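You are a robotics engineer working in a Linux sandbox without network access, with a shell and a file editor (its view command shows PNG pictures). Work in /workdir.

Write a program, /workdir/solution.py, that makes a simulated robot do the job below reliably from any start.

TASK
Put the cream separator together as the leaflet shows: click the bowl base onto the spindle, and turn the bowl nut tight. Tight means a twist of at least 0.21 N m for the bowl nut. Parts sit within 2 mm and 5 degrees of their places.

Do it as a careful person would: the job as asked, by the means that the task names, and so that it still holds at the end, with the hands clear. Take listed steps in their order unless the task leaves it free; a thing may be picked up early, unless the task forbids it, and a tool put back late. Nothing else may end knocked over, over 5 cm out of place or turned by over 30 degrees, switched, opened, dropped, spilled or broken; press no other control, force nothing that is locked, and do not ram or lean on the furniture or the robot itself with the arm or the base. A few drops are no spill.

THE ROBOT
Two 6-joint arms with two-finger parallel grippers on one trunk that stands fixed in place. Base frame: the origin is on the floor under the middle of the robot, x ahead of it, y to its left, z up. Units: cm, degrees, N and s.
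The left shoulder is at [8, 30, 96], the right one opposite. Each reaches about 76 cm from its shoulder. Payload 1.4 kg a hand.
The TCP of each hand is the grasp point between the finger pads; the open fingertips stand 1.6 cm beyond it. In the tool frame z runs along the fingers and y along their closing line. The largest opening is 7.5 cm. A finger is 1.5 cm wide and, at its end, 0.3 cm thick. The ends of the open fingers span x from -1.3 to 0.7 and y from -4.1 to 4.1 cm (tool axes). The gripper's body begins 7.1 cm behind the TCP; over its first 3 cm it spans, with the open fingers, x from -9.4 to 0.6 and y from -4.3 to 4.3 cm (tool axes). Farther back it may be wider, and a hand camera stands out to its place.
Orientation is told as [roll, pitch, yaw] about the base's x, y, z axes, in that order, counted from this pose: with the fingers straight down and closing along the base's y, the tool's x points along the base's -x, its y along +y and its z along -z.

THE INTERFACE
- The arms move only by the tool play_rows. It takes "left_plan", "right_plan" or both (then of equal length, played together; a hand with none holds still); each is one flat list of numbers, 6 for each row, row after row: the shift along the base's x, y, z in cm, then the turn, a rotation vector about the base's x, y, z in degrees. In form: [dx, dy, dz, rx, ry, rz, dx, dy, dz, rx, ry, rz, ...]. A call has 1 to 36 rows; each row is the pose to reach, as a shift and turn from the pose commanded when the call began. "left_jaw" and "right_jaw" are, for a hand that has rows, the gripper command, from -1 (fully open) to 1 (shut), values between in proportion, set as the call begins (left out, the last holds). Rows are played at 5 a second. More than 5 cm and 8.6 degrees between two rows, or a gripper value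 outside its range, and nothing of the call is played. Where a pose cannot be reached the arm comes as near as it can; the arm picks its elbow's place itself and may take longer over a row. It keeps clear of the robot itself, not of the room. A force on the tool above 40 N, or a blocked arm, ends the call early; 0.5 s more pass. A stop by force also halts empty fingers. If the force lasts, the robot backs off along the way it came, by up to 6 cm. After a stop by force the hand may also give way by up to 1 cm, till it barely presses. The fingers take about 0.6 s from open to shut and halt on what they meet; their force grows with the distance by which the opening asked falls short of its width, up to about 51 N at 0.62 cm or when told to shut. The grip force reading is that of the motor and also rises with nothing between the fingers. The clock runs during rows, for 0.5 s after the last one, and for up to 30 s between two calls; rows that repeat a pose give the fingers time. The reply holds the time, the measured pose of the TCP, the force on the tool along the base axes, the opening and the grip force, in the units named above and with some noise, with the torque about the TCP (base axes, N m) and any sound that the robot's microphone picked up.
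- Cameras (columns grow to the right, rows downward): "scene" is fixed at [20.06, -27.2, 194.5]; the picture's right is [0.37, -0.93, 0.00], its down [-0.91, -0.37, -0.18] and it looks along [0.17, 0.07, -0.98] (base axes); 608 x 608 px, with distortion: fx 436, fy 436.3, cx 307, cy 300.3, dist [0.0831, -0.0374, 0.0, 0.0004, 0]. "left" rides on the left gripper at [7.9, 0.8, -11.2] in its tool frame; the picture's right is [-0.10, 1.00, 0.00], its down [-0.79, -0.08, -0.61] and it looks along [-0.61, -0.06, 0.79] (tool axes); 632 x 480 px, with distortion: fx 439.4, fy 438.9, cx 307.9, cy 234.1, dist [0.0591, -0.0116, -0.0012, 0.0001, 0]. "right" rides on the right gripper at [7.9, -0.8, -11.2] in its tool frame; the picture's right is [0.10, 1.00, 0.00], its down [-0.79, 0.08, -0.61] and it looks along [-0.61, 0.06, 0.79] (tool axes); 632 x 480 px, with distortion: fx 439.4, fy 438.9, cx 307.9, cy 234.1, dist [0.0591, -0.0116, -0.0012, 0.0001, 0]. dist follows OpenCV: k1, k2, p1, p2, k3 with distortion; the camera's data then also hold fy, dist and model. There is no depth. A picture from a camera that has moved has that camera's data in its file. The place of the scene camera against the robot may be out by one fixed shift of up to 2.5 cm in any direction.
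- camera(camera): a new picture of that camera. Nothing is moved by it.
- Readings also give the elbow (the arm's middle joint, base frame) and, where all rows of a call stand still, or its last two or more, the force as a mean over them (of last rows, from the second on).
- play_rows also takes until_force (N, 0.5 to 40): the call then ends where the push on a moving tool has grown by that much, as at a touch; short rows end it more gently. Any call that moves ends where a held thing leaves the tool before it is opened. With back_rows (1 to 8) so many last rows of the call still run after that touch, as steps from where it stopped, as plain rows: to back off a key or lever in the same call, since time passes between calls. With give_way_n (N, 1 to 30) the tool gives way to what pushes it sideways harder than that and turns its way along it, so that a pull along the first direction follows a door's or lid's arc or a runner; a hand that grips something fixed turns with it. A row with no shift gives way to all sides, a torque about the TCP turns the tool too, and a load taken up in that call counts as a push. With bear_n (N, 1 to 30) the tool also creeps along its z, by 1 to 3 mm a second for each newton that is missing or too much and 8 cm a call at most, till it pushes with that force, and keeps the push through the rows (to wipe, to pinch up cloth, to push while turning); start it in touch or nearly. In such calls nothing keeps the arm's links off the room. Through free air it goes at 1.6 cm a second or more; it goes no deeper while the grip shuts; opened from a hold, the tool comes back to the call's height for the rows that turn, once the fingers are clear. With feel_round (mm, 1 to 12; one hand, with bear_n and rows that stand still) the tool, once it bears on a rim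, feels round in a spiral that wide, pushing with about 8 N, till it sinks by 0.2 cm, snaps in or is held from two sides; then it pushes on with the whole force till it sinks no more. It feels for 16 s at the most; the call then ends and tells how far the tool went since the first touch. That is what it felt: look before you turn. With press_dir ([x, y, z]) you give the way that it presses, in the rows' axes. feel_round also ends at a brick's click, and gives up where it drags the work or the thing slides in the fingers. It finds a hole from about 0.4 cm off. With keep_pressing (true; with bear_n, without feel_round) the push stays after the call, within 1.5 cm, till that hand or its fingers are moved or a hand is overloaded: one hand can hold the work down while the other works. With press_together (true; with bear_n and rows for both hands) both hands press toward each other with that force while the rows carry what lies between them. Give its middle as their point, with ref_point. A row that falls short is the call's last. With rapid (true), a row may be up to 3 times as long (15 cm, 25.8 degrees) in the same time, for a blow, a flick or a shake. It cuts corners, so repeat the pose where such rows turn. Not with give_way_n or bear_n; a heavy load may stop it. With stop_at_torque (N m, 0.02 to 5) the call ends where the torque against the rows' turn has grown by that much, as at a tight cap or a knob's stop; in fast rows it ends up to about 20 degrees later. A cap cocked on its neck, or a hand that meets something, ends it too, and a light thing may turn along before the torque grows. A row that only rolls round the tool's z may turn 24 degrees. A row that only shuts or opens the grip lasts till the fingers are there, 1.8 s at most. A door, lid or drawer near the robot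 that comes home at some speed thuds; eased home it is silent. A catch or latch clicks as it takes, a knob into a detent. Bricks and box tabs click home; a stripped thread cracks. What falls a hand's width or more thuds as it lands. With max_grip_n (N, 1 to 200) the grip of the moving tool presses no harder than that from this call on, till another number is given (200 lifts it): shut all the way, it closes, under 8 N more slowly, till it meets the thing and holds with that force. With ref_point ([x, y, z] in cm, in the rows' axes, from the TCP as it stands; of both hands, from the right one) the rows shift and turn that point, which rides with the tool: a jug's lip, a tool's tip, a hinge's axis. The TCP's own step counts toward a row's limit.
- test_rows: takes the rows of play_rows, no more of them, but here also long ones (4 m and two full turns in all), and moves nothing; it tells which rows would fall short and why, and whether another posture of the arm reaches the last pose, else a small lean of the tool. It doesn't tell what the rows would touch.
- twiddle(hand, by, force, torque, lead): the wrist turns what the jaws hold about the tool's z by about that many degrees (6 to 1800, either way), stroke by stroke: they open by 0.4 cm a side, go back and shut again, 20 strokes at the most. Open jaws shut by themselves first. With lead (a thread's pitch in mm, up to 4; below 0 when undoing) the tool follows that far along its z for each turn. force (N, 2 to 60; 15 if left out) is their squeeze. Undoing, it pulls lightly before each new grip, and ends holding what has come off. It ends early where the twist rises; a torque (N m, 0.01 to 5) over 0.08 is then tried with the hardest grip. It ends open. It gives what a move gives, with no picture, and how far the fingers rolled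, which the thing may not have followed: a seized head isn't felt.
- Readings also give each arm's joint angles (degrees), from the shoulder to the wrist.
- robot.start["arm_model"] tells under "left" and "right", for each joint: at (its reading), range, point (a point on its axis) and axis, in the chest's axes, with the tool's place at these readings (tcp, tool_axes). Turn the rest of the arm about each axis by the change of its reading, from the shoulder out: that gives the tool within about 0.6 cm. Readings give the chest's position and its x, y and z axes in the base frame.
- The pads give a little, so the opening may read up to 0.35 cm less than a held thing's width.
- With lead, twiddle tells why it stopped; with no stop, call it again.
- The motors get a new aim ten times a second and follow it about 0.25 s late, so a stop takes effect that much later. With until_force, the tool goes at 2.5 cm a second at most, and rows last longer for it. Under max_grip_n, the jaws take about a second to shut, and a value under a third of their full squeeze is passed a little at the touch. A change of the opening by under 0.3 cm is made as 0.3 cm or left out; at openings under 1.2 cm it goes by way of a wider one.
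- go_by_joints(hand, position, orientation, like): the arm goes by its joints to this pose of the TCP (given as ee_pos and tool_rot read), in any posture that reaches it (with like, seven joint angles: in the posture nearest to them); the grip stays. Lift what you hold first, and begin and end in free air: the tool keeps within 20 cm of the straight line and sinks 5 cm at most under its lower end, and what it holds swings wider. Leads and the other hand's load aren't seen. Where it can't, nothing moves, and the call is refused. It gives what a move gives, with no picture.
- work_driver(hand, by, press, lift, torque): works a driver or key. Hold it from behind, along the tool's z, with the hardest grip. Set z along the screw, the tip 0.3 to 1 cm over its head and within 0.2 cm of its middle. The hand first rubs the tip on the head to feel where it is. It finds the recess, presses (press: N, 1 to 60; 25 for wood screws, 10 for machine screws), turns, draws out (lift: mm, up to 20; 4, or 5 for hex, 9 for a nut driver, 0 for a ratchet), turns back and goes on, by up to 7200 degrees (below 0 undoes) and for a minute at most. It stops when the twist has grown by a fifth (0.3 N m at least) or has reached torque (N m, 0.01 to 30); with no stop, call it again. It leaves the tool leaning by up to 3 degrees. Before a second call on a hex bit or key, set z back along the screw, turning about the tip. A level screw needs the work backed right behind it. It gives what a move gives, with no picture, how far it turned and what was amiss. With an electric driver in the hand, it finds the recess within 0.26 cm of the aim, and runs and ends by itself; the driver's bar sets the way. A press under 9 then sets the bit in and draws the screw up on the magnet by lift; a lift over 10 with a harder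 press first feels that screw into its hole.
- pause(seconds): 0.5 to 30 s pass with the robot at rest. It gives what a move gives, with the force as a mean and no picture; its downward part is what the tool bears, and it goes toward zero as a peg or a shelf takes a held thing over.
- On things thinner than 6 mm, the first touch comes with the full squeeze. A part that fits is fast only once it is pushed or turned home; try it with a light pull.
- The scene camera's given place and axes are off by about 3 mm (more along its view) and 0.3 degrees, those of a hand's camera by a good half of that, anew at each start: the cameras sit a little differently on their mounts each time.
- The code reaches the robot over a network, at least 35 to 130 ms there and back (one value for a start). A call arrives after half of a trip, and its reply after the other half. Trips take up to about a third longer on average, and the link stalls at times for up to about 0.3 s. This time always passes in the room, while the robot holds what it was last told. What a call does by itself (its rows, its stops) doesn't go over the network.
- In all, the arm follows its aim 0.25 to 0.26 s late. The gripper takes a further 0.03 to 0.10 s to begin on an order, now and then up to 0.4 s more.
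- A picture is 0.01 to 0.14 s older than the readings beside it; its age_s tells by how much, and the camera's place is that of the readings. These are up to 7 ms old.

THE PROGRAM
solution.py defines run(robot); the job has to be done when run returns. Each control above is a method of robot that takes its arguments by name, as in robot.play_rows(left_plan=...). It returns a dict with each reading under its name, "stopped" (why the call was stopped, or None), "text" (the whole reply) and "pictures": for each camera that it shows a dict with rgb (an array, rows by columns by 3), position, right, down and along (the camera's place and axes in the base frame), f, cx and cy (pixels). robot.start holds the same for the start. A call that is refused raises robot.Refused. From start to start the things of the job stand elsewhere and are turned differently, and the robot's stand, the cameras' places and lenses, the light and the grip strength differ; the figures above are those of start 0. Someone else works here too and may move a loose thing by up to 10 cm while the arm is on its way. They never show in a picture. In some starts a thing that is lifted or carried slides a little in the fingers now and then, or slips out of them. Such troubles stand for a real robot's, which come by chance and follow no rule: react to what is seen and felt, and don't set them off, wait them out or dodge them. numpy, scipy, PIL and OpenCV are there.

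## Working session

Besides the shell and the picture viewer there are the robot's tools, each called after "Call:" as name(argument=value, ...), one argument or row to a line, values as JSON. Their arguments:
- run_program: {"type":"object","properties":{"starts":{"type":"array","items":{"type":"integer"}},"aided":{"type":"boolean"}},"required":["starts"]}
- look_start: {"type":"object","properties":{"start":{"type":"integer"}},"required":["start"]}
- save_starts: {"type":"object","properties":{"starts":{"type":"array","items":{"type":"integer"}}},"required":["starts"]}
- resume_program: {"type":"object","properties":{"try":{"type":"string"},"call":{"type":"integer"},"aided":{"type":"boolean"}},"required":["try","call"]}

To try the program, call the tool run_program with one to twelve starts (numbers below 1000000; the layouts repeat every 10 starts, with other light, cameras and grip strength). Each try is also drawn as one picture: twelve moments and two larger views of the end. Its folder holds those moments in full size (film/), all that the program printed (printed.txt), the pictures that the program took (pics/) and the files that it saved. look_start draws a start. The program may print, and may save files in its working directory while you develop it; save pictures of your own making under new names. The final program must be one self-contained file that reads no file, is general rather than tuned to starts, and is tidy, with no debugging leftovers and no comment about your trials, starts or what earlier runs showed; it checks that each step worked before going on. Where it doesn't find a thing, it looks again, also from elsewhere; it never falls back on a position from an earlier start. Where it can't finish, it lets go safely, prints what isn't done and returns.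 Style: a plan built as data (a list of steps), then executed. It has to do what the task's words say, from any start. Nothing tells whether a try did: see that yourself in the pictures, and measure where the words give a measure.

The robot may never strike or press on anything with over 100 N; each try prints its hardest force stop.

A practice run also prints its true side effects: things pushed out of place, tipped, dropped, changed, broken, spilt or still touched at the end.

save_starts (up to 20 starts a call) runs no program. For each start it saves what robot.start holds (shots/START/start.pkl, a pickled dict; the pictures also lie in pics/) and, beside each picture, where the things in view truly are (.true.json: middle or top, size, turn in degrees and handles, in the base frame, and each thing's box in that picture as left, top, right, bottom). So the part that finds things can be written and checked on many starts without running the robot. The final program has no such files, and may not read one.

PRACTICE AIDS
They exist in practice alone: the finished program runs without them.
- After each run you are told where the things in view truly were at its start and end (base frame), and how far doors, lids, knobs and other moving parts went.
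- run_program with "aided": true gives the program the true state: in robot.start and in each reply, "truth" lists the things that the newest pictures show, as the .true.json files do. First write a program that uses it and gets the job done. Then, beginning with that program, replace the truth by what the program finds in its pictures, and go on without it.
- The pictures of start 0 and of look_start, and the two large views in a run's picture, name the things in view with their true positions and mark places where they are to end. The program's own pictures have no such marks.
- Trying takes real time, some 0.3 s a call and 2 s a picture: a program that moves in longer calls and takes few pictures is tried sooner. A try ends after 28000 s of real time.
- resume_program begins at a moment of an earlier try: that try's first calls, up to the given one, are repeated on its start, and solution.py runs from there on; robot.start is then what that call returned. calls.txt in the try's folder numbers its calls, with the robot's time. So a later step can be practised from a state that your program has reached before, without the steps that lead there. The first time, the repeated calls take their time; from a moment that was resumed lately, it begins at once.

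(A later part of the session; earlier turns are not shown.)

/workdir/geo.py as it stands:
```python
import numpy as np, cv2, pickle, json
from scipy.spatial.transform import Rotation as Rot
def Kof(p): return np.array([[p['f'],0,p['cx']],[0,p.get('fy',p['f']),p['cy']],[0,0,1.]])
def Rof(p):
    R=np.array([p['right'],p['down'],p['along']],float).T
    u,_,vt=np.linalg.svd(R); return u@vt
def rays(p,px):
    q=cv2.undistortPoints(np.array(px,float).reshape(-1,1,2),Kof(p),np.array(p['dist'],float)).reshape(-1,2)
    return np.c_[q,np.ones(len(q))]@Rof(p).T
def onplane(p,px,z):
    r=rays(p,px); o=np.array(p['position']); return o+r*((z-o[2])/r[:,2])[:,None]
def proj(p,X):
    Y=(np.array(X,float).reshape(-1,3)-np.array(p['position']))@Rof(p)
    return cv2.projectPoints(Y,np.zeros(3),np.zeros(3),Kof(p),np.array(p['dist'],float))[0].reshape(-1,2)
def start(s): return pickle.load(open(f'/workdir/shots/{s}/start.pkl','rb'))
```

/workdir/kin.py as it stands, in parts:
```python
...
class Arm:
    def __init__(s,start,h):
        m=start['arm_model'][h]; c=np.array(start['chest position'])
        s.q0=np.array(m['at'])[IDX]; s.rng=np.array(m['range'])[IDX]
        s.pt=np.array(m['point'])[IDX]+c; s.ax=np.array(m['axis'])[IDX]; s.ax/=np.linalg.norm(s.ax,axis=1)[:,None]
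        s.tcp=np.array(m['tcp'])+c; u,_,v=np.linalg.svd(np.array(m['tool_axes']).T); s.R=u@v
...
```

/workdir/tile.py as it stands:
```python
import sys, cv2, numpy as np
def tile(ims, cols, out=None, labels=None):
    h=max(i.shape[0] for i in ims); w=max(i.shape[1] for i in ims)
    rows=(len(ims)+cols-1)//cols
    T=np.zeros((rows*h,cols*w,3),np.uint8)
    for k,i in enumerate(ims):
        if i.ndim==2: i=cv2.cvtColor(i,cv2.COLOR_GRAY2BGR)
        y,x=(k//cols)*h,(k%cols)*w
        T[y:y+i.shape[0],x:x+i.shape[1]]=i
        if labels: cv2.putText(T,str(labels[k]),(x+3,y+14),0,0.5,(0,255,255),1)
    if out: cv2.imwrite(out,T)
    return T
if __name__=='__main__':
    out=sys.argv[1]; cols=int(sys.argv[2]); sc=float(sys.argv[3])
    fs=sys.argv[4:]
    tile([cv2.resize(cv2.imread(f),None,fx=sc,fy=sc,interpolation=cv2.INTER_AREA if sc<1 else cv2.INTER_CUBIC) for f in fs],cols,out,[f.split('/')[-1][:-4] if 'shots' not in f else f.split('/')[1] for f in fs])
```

View /workdir/v/t0.png

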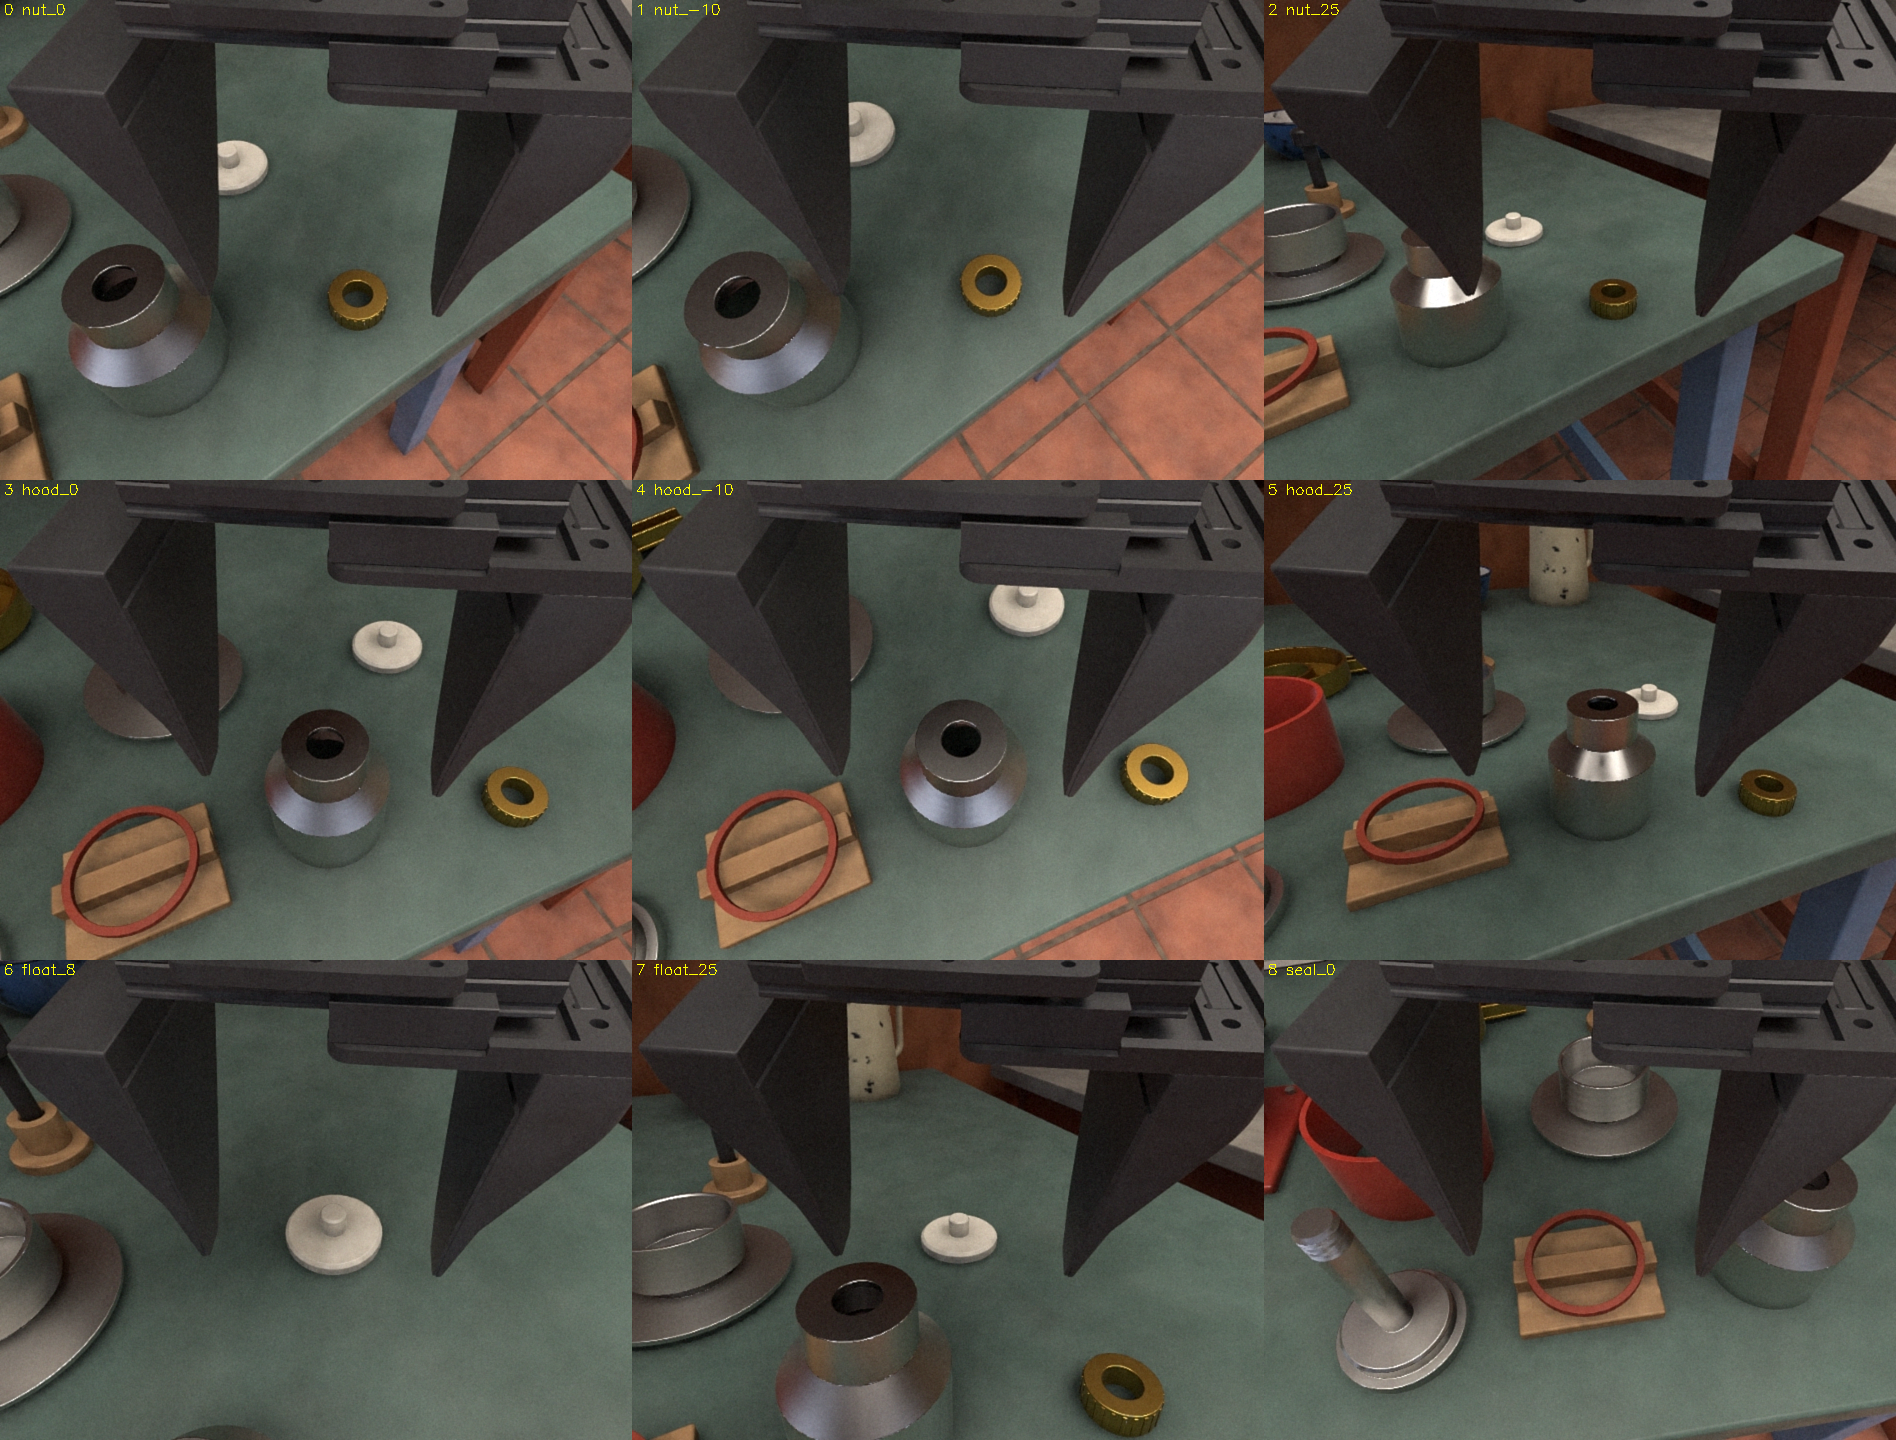

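View /workdir/v/t1.png

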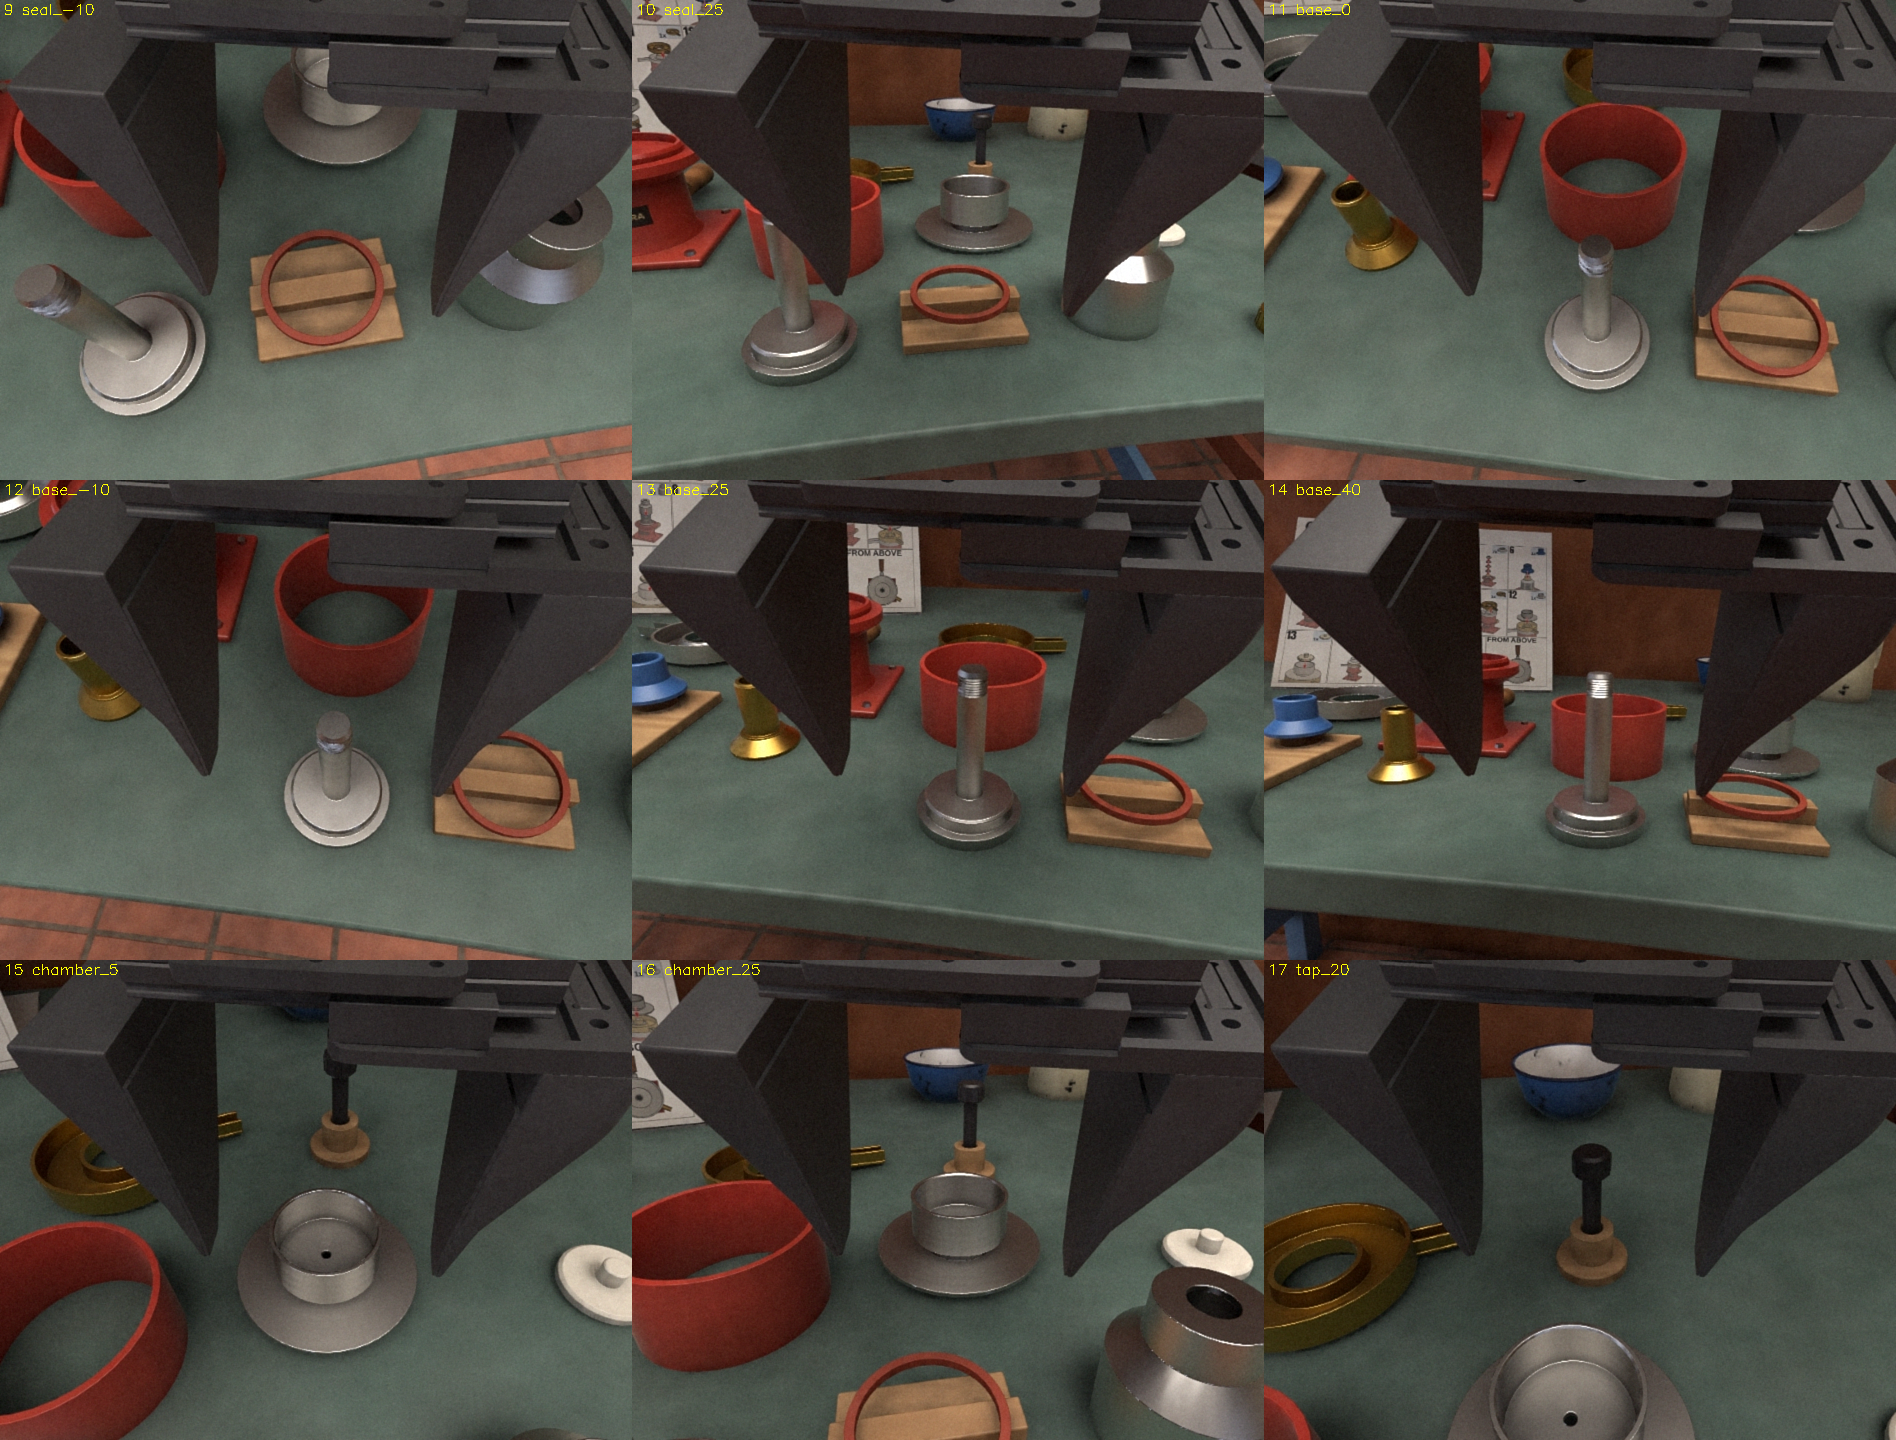

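```bash
cd /workdir; python3 - <<'E'
import pickle,cv2,numpy as np
from tile import tile
L=pickle.load(open('runs/004_start2/log.pkl','rb'))
def im(i): 
    t,c,r=L[i]; return np.ascontiguousarray(r['pictures'][c]['rgb'][::-1,::-1,::-1])
I=[18,19,20,22,23,24,25,26,27,28,29,31,32,33,34,35,36,37]
def crop(i): return cv2.resize(im(i)[150:400,190:470],None,fx=1.6,fy=1.6,interpolation=cv2.INTER_CUBIC)
tile([crop(i) for i in I[:8]],4,'v/a.png',[f'{i} {L[i][0]}' for i in I[:8]])
tile([crop(i) for i in I[8:]],4,'v/b.png',[f'{i} {L[i][0]}' for i in I[8:]])
E
```

```text
(no output)
```

View /workdir/v/a.png

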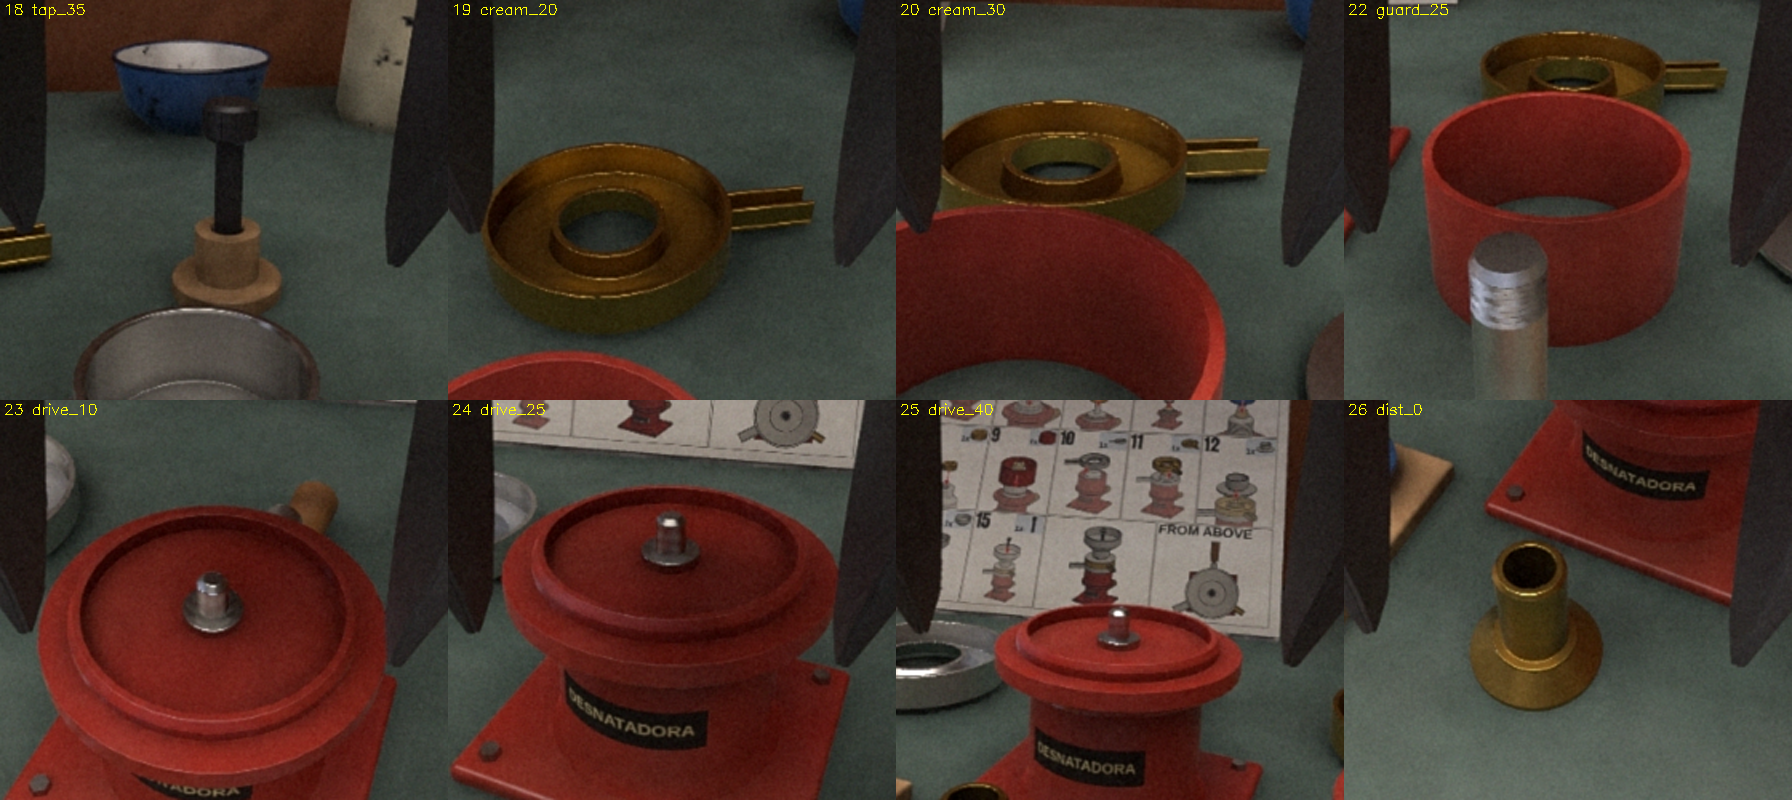

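View /workdir/v/b.png

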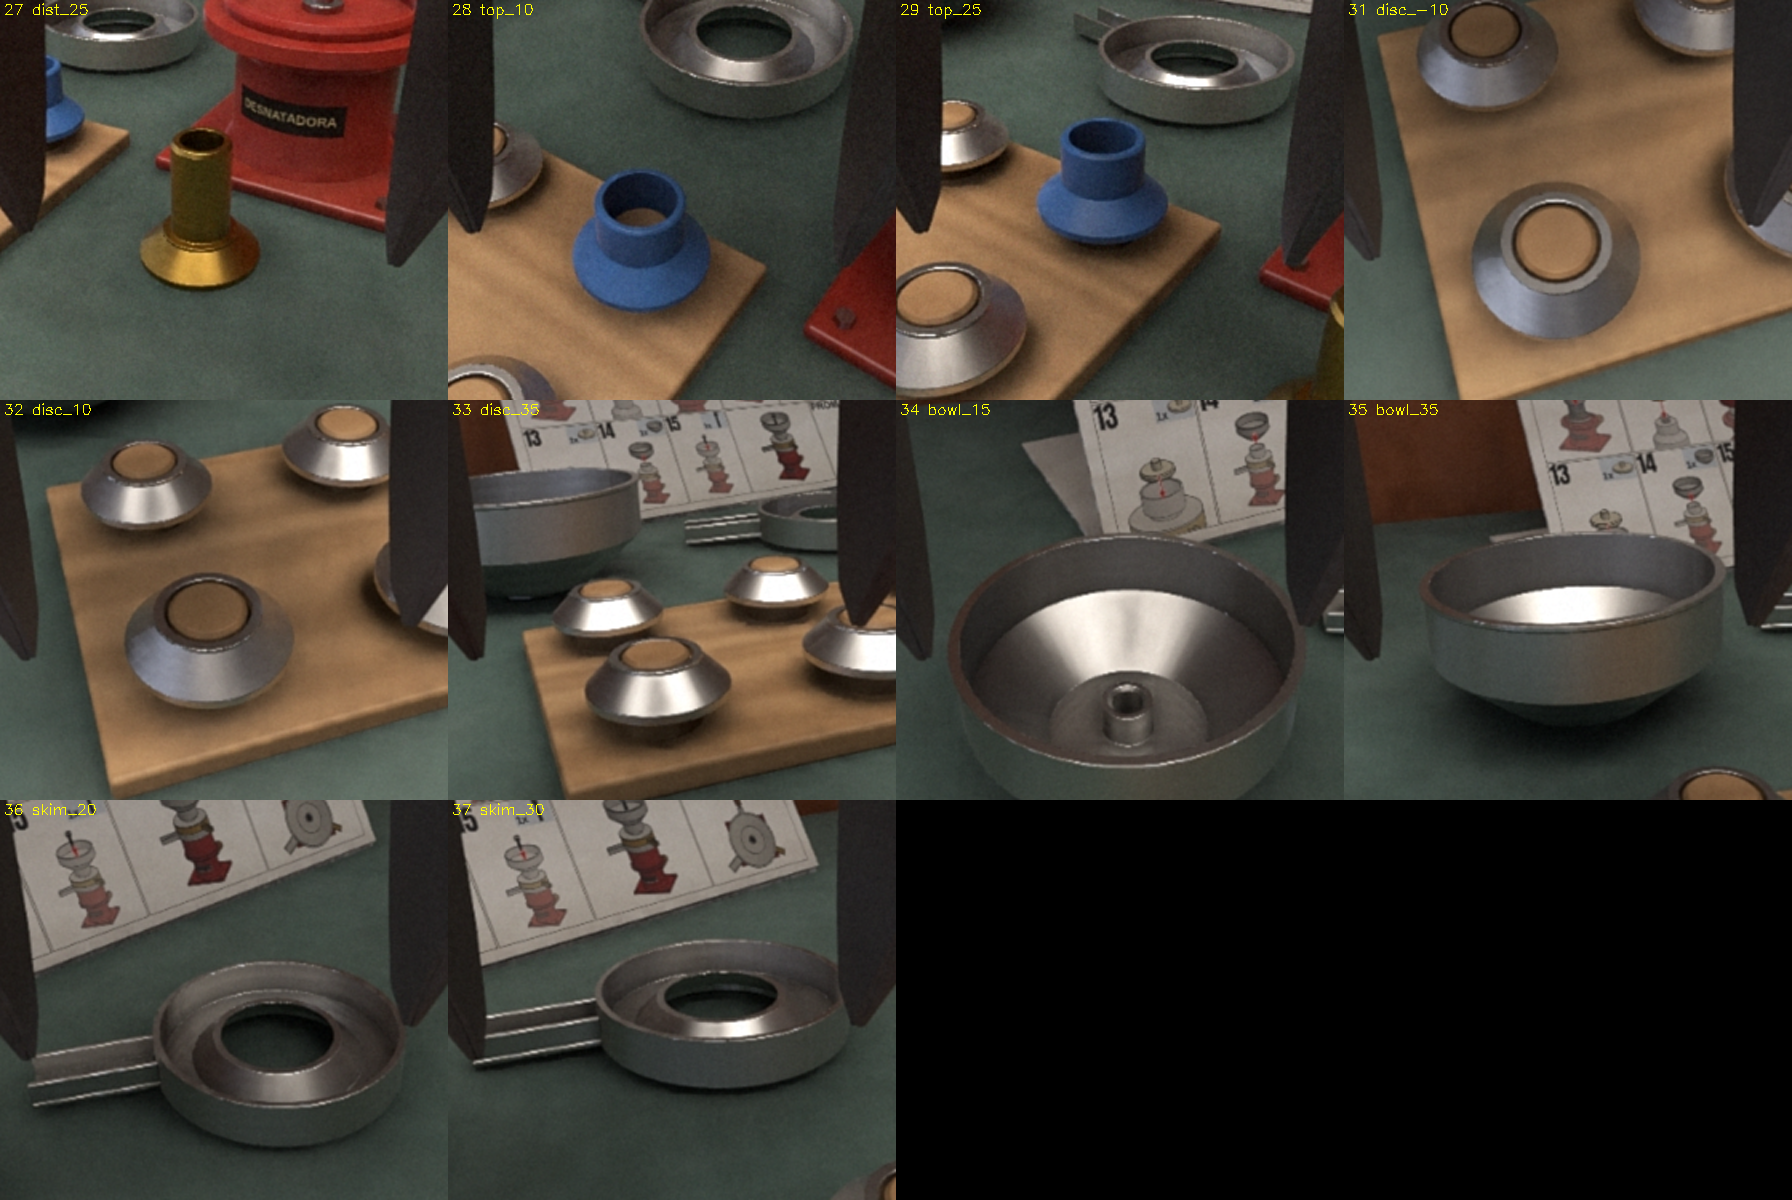

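```bash
cd /workdir
python3 - <<'E'
import pickle,cv2,numpy as np
L=pickle.load(open('/workdir/runs/004_start2/log.pkl','rb'))
for h in('right','left'):
    A=np.array([r['pictures'][c]['rgb'] for t,c,r in L if c==h]).astype(np.float32)
    m=np.median(A,0); s=A.std(0).mean(2)
    cv2.imwrite(f'/workdir/v/{h}.png',np.clip(255*(m[:,:,::-1]/255)**.5,0,255))
a=np.hstack([cv2.imread('/workdir/v/right.png'),cv2.imread('/workdir/v/left.png')])
a=cv2.resize(a,None,fx=1.5,fy=1.5)
for x in range(0,632,50):
    for o in (0,632): cv2.putText(a,str(x),(int((x+o)*1.5),12),0,.4,(0,255,255)); cv2.line(a,(int((x+o)*1.5),0),(int((x+o)*1.5),720),(0,255,255),1) if x%100==0 else 0
for y in range(100,480,100): cv2.line(a,(0,int(y*1.5)),(1900,int(y*1.5)),(0,255,255),1)
cv2.imwrite('/workdir/v/a.png',a)
E
```

```text
[ WARN:0@0.777] global loadsave.cpp:1063 imwrite_ Unsupported depth image for selected encoder is fallbacked to CV_8U.
```

View /workdir/v/a.png

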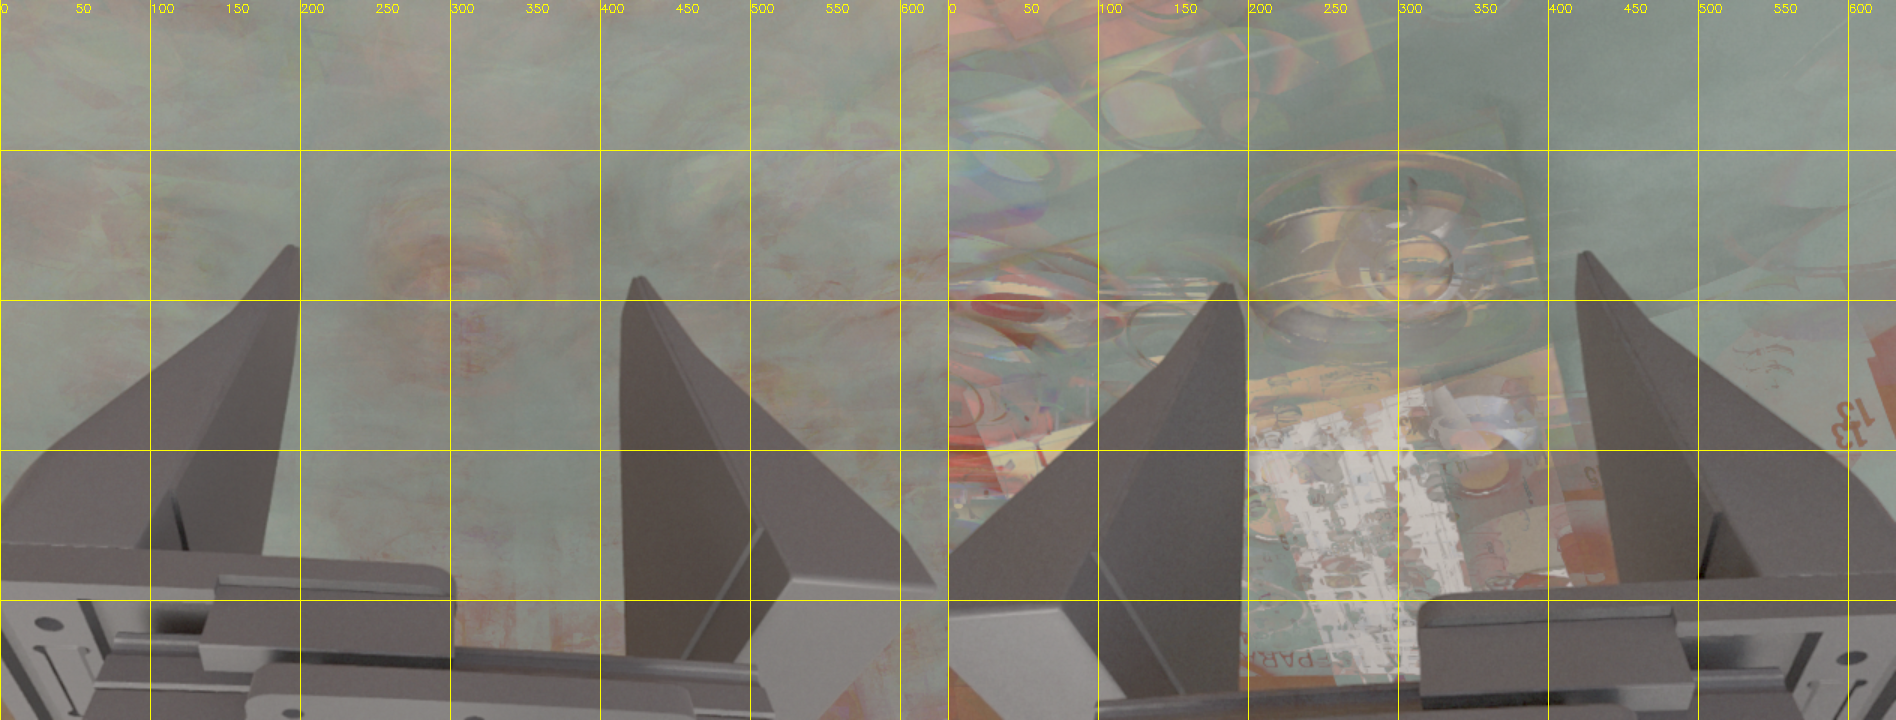

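```bash
cd /workdir; cat > vis.py <<'E'
import numpy as np, cv2, math
from scipy.spatial.transform import Rotation as Rot
Z=np.array([0,0,1.])
class Pic:
    def __init__(s,p,mask=None):
        s.rgb=p['rgb']; s.h,s.w=s.rgb.shape[:2]
        s.f=np.array([p['f'],p.get('fy',p['f'])]); s.c=np.array([p['cx'],p['cy']]); s.dist=np.array(p.get('dist',np.zeros(5)),float)
        u,_,v=np.linalg.svd(np.array([p['right'],p['down'],p['along']],float).T); s.R=u@v; s.t=np.array(p['position'],float)
        g=np.sqrt(cv2.GaussianBlur(s.rgb.astype(np.float32),(0,0),0.7)+6)*8
        s.g=g
        s.gx=cv2.Sobel(g,cv2.CV_32F,1,0,ksize=3,scale=1/8); s.gy=cv2.Sobel(g,cv2.CV_32F,0,1,ksize=3,scale=1/8)
        s.free=np.ones((s.h,s.w),bool) if mask is None else ~mask
    def pix(s,Y):
        z=np.maximum(Y[...,2],1e-3); x=np.clip(Y[...,0]/z,-1.3,1.3); y=np.clip(Y[...,1]/z,-1.3,1.3); r=x*x+y*y; k1,k2,p1,p2,k3=s.dist
        d=1+r*(k1+r*(k2+r*k3))
        return np.stack([x*d+2*p1*x*y+p2*(r+2*x*x),y*d+p1*(r+2*y*y)+2*p2*x*y],-1)*s.f+s.c
    def project(s,X): return s.pix((X-s.t)@s.R)
    def inside(s,u,m=3):
        i=np.round(u).astype(int); ok=(i[...,0]>=m)&(i[...,0]<s.w-m)&(i[...,1]>=m)&(i[...,1]<s.h-m)
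        return ok&s.free[np.clip(i[...,1],0,s.h-1),np.clip(i[...,0],0,s.w-1)]
    def profile(s,u,n,reach,step=0.5):
        o=np.arange(-reach,reach+1e-6,step); t=np.c_[-n[:,1],n[:,0]]; acc=0
        for a in (-1.5,0,1.5):
            q=(u[:,None]+a*t[:,None]+o[None,:,None]*n[:,None]).astype(np.float32)
            acc=acc+cv2.remap(s.gx,q,None,cv2.INTER_LINEAR)*n[:,0,None,None]+cv2.remap(s.gy,q,None,cv2.INTER_LINEAR)*n[:,1,None,None]
        return o,np.sqrt((acc**2).mean(2))/3*s.inside(u[:,None]+o[None,:,None]*n[:,None])
    def edges(s,u,n,reach):
        o,m=s.profile(u,n,reach+.5)
        a,b,c=m[:,:-2],m[:,1:-1],m[:,2:]
        pk=(b>=a)&(b>c)&(a>0)&(c>0)
        sc=pk*np.minimum(b,6+.15*b)*np.exp(-.5*(o[1:-1]/(.7*reach))**2)
        k=sc.argmax(1); i=np.arange(len(u)); a,b,c=a[i,k],b[i,k],c[i,k]
        d=o[1:-1][k]+.25*(a-c)/np.minimum(a-2*b+c,-1e-6)
        return np.clip(d,-reach-1,reach+1),np.where(sc[i,k]>0,b,0)
def blocked(prof,P,c):
    """P: N x 3 in the body's frame, c: the eye."""
    a=np.asarray(prof); b=np.roll(a,-1,0); D=c-P
    R=np.abs(a[:,0]).max(); mid=np.array([0,0,(a[:,1].max()+a[:,1].min())/2]); rad=math.hypot(R,mid[2]-a[:,1].min())
    tt=np.clip(((mid-P)*D).sum(1)/(D*D).sum(1),0,1); near=np.linalg.norm(P+tt[:,None]*D-mid,axis=1)<rad
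    out=np.zeros(len(P),bool)
    if not near.any(): return out
    P=P[near]; D=D[near]
    dr=b[:,0]-a[:,0]; dz=b[:,1]-a[:,1]; flat=np.abs(dz)<1e-3; k=dr/np.where(flat,1,dz)
    pp=(P[:,:2]**2).sum(1)[:,None]; pd=(P[:,:2]*D[:,:2]).sum(1)[:,None]; dd=(D[:,:2]**2).sum(1)[:,None]
    pz=P[:,2:]; Dz=D[:,2:]+1e-9
    r0=a[:,0]+k*(pz-a[:,1]); r1=k*Dz
    A=dd-r1*r1; B=pd-r0*r1; C=pp-r0*r0; disc=B*B-A*C; sq=np.sqrt(np.maximum(disc,0)); hit=np.zeros(A.shape,bool); A=np.where(np.abs(A)<1e-9,1e-9,A)
    for t in ((-B-sq)/A,(-B+sq)/A):
        z=pz+t*Dz; hit|=(disc>0)&(t>1e-4)&(t<1)&((z-a[:,1])*(z-b[:,1])<0)&~flat
    t=(a[:,1]-pz)/Dz; r=np.sqrt(np.maximum(pp+2*t*pd+t*t*dd,0))
    hit|=flat&(t>1e-4)&(t<1)&((r-a[:,0])*(r-b[:,0])<0)
    out[near]=hit.any(1); return out
def outline(prof,c,f,gap=3.5,skip=()):
    """samples (i, s, phi), points, tangents, lifted points; profile runs counter-clockwise in (r, z)."""
    a=np.asarray(prof,float); b=np.roll(a,-1,0); e=b-a; L=np.linalg.norm(e,axis=1); n=np.c_[e[:,1],-e[:,0]]/np.maximum(L,1e-9)[:,None]
    rho=math.hypot(c[0],c[1]); pc=math.atan2(c[1],c[0]); S=[]
    for i in range(len(a)):
        px=f/max(math.hypot(rho,c[2]-a[i,1]),3)/gap
        if a[i,0]>1e-3 and i not in skip:
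            m=int(np.clip(2*math.pi*a[i,0]*px,12,200)); ph=(np.arange(m)+.5)*2*math.pi/m+pc; nn=n[i]+n[i-1]
            S.append(np.c_[np.full(m,i),np.zeros(m),ph,np.tile(nn/np.linalg.norm(nn),(m,1)),np.zeros((m,2))])
        if n[i,0]>.1 and rho>1e-3:
            k=(a[i,0]-n[i,1]*(c[2]-a[i,1])/n[i,0])/rho; m=int(L[i]*px)
            if abs(k)<.98 and m>0:
                for sg in(1,-1): S.append(np.c_[np.full(m,i),(np.arange(m)+.5)/m,np.full(m,pc+sg*math.acos(k)),np.tile(np.r_[n[i],e[i]/L[i]],(m,1))])
    S=np.vstack(S); i=S[:,0].astype(int); rz=a[i]+S[:,1:2]*e[i]; cs=np.c_[np.cos(S[:,2]),np.sin(S[:,2])]
    P=np.c_[rz[:,:1]*cs,rz[:,1]]; Q=P+.04*np.c_[S[:,3:4]*cs,S[:,4]]
    T=np.where(S[:,1:2]>0,np.c_[S[:,5:6]*cs,S[:,6]],np.c_[-cs[:,1],cs[:,0],0*cs[:,0]])
    ok=~blocked(a,Q,c)
    return S[ok,:3],P[ok],T[ok],Q[ok]
def normals(pic,X,T):
    u=pic.project(X); t=pic.project(X+.01*T)-u; l=np.linalg.norm(t,axis=1); t/=np.maximum(l,1e-9)[:,None]
    return u,np.c_[t[:,1],-t[:,0]]
def openmask(h):
    m=np.zeros((480,632),np.uint8)
    P=[(0,335),(25,303),(154,208),(191,162),(200,163),(200,205),(175,372),(296,378),(304,388),(304,430),(417,437),(412,210),(421,185),(431,183),(467,233),(605,357),(632,400),(632,480),(0,480)]
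    P=np.array(P,float)
    if h=='left': P[:,0]=617-P[:,0]; P[:,1]+=4; P[P[:,0]>616,0]=632
    cv2.fillPoly(m,[P.astype(np.int32)],1); return cv2.dilate(m,np.ones((11,11),np.uint8))>0
E
cat > prof0.py <<'E'
PROF={
'drive':[(0,.7),(4.4,.7),(4.4,7.3),(5.6,7.3),(5.6,8.1),(4.55,8.1),(4.55,8.55),(4.4,8.7),(4.15,8.7),(4.15,8.1),(.9,8.1),(.9,8.35),(.45,8.35),(.45,9.6),(.33,9.75),(0,9.75)],
'base':[(0,0),(3.15,0),(3.15,.7),(2.65,.7),(2.65,1.5),(.75,1.5),(.75,8.7),(.62,8.85),(0,8.85)],
'seal':[(2.75,0),(3.15,0),(3.15,.4),(2.75,.4)],
'dist':[(.85,0),(2.5,0),(2.5,.15),(1.3,1.35),(1.1,1.35),(1.1,5.25),(.95,5.4),(.85,5.4)],
'disc':[(2.3,0),(2.5,0),(2.5,.15),(1.45,1.3),(1.2,1.3),(1.2,1.1)],
'top':[(2.3,0),(2.5,0),(2.5,.15),(1.5,1.25),(1.5,3.0),(1.2,3.0),(1.2,1.1)],
'hood':[(2.75,0),(3.15,0),(3.15,4.0),(2.0,5.3),(2.0,7.2),(.85,7.2),(.85,6.8),(1.7,6.8),(1.7,5.2),(2.75,3.9)],
'nut':[(.8,0),(1.6,0),(1.6,1.2),(.8,1.2)],
'guard':[(4.65,0),(5.05,0),(5.05,5.4),(4.65,5.4)],
'skim':[(5.2,0),(5.5,0),(5.5,2.5),(5.2,2.5),(5.2,.7),(3.7,.7),(2.6,1.9),(2.3,1.9),(3.6,.5),(5.2,.5)],
'cream':[(5.2,0),(5.5,0),(5.5,2.5),(5.2,2.5),(5.2,.7),(2.45,.7),(2.45,1.9),(2.15,1.9),(2.15,.5),(5.2,.5)],
'chamber':[(0,0),(5.1,0),(5.1,.5),(5.5,.5),(5.5,.7),(3.1,1.5),(3.1,4.5),(2.85,4.5),(2.85,1.7),(.3,1.7),(.3,1.0),(0,1.0)],
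'float':[(0,0),(2.6,0),(2.6,.6),(.7,.9),(.7,2.1),(0,2.1)],
'tank':[(0,0),(2.8,0),(2.8,.6),(3.3,.6),(7,3.5),(7,6.6),(6.65,6.6),(6.65,3.6),(3.1,.9),(1,.9),(1,2.6),(.65,2.6),(.65,.9),(0,.9)],
'tap':[(0,0),(2.5,0),(2.5,.7),(1.4,.7),(1.4,3),(.58,3),(.58,7.2),(1.1,7.2),(1.1,8.8),(0,8.8)],
}
POS2=[('drive',58.3,-12.5,74),('base',42.6,-27.6,74),('seal',43.5,-38,76),('dist',48.2,-12,74),('top',51.3,-1,76.1),('hood',43.2,-48.2,74),('nut',40.4,-57,74),('guard',54.4,-28.1,74),('skim',66.65,4.04,74),('cream',70.0,-27.3,74),('chamber',57.5,-41.5,74),('float',54,-57.5,74),('tank',64,25.9,74),('tap',69.5,-43.8,74)]+[('disc',x,y,76.1) for x,y in[(42.5,23.4),(42.7,15.2),(42.9,7),(43.1,-1.2),(50.7,23.6),(50.9,15.4),(51.1,7.2)]]
E
cat > ba0.py <<'E'
import pickle,sys
from vis import *; from prof0 import *; from tile import tile
def scene_samples(pic,B,PROF,gap=3.5,only=None):
    out=[]
    for k,(n,p) in enumerate(B):
        if only is not None and k not in only: continue
        Y=(p-pic.t)@pic.R
        if Y[2]<5 or abs(Y[0])>.75*Y[2]+8 or abs(Y[1])>.6*Y[2]+8: continue
        S,P,T,Q=outline(PROF[n],pic.t-p,pic.f[0],gap)
        u=pic.project(P+p); ok=pic.inside(u)&((P+p-pic.t)@pic.R[:,2]>5)
        for j,(m,q) in enumerate(B):
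            if j!=k and ok.any(): ok[ok]=~blocked(PROF[m],Q[ok]+p-q,pic.t-q)
        if ok.sum()>5: out.append((k,S[ok],P[ok]+p,T[ok]))
    return out
def draw(pic,sm,sc=2,box=None):
    im=cv2.resize(pic.rgb[:,:,::-1],None,fx=sc,fy=sc,interpolation=cv2.INTER_CUBIC); im=(255*(im/255)**.75).astype(np.uint8)
    for k,S,X,T in sm:
        for u in pic.project(X): cv2.circle(im,tuple(np.round((u+.5)*sc-.5).astype(int)),0 if sc<3 else 1,(0,255,0),-1)
    if box: im=im[box[1]*sc:box[3]*sc,box[0]*sc:box[2]*sc]
    return np.ascontiguousarray(im[::-1,::-1])
def coarse(pic,X,T,reach,rolls=(-4,-2,0,2,4)):
    best=None; R0=pic.R.copy()
    gx=cv2.GaussianBlur(pic.gx,(0,0),1); gy=cv2.GaussianBlur(pic.gy,(0,0),1)
    maps=np.array([np.minimum(np.sqrt(((gx*math.cos(a)+gy*math.sin(a))**2).mean(2)),4)-np.minimum(np.sqrt(((gx*math.sin(a)-gy*math.cos(a))**2).mean(2)),4) for a in np.arange(12)*math.pi/12])*pic.free
    for ro in rolls:
      for ax in np.arange(-reach,reach+.01,.3):
        for ay in np.arange(-reach,reach+.01,.3):
            pic.R=R0@Rot.from_rotvec([ax,ay,ro],degrees=True).as_matrix()
            if ax==-reach and ay==-reach: u,n=normals(pic,X,T); b=np.round(np.arctan2(n[:,1],n[:,0])/math.pi*12).astype(int)%12
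            u=np.round(pic.project(X)).astype(int); s=maps[b,u[:,1].clip(0,pic.h-1),u[:,0].clip(0,pic.w-1)].mean()
            if best is None or s>best[0]: best=(s,pic.R,(ax,ay,ro))
    pic.R=best[1]; return best[0],np.round(best[2],1)
if __name__=='__main__':
    L=pickle.load(open('runs/004_start2/log.pkl','rb'))
    B=[(n,np.array([x,y,z],float)) for n,x,y,z in POS2]; ims=[]; poses=[]
    for i,(t,c,r) in enumerate(L):
        pic=Pic(r['pictures'][c],openmask(c)); sm=scene_samples(pic,B,PROF,8)
        print(i,t,coarse(pic,np.vstack([s[2] for s in sm]),np.vstack([s[3] for s in sm]),6))
        poses.append((pic.R,pic.t)); ims.append(draw(pic,scene_samples(pic,B,PROF,2),1))
    pickle.dump(poses,open('poses0.pkl','wb'))
    tile([ims[i] for i in (3,10,13,16,20,24,29,32,36)],3,'v/a.png')
E
time python3 ba0.py
```

```text
0 nut_0 (np.float32(1.4346114), array([0.9, 1.2, 4. ]))
1 nut_-10 (np.float32(1.466937), array([0.3, 1.5, 4. ]))
2 nut_25 (np.float32(1.2689458), array([0.6, 1.2, 2. ]))
3 hood_0 (np.float32(1.381783), array([0.3, 0.6, 2. ]))
4 hood_-10 (np.float32(1.5972601), array([-0.6,  0.6,  2. ]))
5 hood_25 (np.float32(1.4848446), array([0.9, 0.9, 2. ]))
6 float_8 (np.float32(1.6886444), array([0.9, 0.9, 4. ]))
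7 float_25 (np.float32(1.3271357), array([1.5, 1.2, 4. ]))
8 seal_0 (np.float32(1.4093705), array([ 0.3, -0. ,  2. ]))
9 seal_-10 (np.float32(1.4599428), array([-0.3, -0.3,  2. ]))
10 seal_25 (np.float32(1.4223572), array([0.6, 0.3, 2. ]))
11 base_0 (np.float32(1.3668374), array([ 0.3, -0.6,  2. ]))
12 base_-10 (np.float32(1.3715719), array([-0.3, -0.6,  2. ]))
13 base_25 (np.float32(1.5696963), array([ 0.6, -0. ,  2. ]))
14 base_40 (np.float32(1.4171575), array([ 0.9, -0. ,  2. ]))
15 chamber_5 (np.float32(1.4526099), array([0.6, 0.6, 2. ]))
16 chamber_25 (np.float32(1.4714538), array([0.9, 0.6, 2. ]))
17 tap_20 (np.float32(1.194283), array([ 0.9, -0.3,  2. ]))
18 tap_35 (np.float32(1.297672), array([ 1.2, -0. ,  2. ]))
19 cream_20 (np.float32(1.3036321), array([ 0.6, -0.6,  2. ]))
20 cream_30 (np.float32(1.2189677), array([ 0.9, -0.6,  2. ]))
21 guard_5 (np.float32(1.6128181), array([ 0.3, -0.6,  2. ]))
22 guard_25 (np.float32(1.5052546), array([ 0.9, -0.3,  2. ]))
23 drive_10 (np.float32(1.1098458), array([ 0.9, -0.6,  2. ]))
24 drive_25 (np.float32(1.2097831), array([ 0.9, -0.6,  2. ]))
25 drive_40 (np.float32(1.3178822), array([ 0.9, -0.3,  2. ]))
26 dist_0 (np.float32(1.3938339), array([ 0.3, -0.9,  2. ]))
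27 dist_25 (np.float32(1.2094383), array([ 0.9, -0.9,  2. ]))
28 top_10 (np.float32(1.1815766), array([ 0.9, -1.5,  2. ]))
29 top_25 (np.float32(1.1546532), array([ 1.5, -0.9,  0. ]))
30 home_0 (np.float32(1.3709685), array([0.3, 0.6, 2. ]))
31 disc_-10 (np.float32(1.972713), array([-0.9,  0.3,  0. ]))
32 disc_10 (np.float32(1.6206093), array([-1.2, -0.3,  0. ]))
33 disc_35 (np.float32(1.662556), array([-2.7, -0. ,  0. ]))
34 bowl_15 (np.float32(1.12188), array([-1.8,  0.3,  0. ]))
35 bowl_35 (np.float32(1.4947218), array([-2.4,  0.3,  0. ]))
36 skim_20 (np.float32(1.3859173), array([-1.8,  0.3,  0. ]))
37 skim_30 (np.float32(1.3775191), array([-2.1, -0.3,  0. ]))
real	0m39.520s
user	0m38.365s
sys	0m0.671s
```

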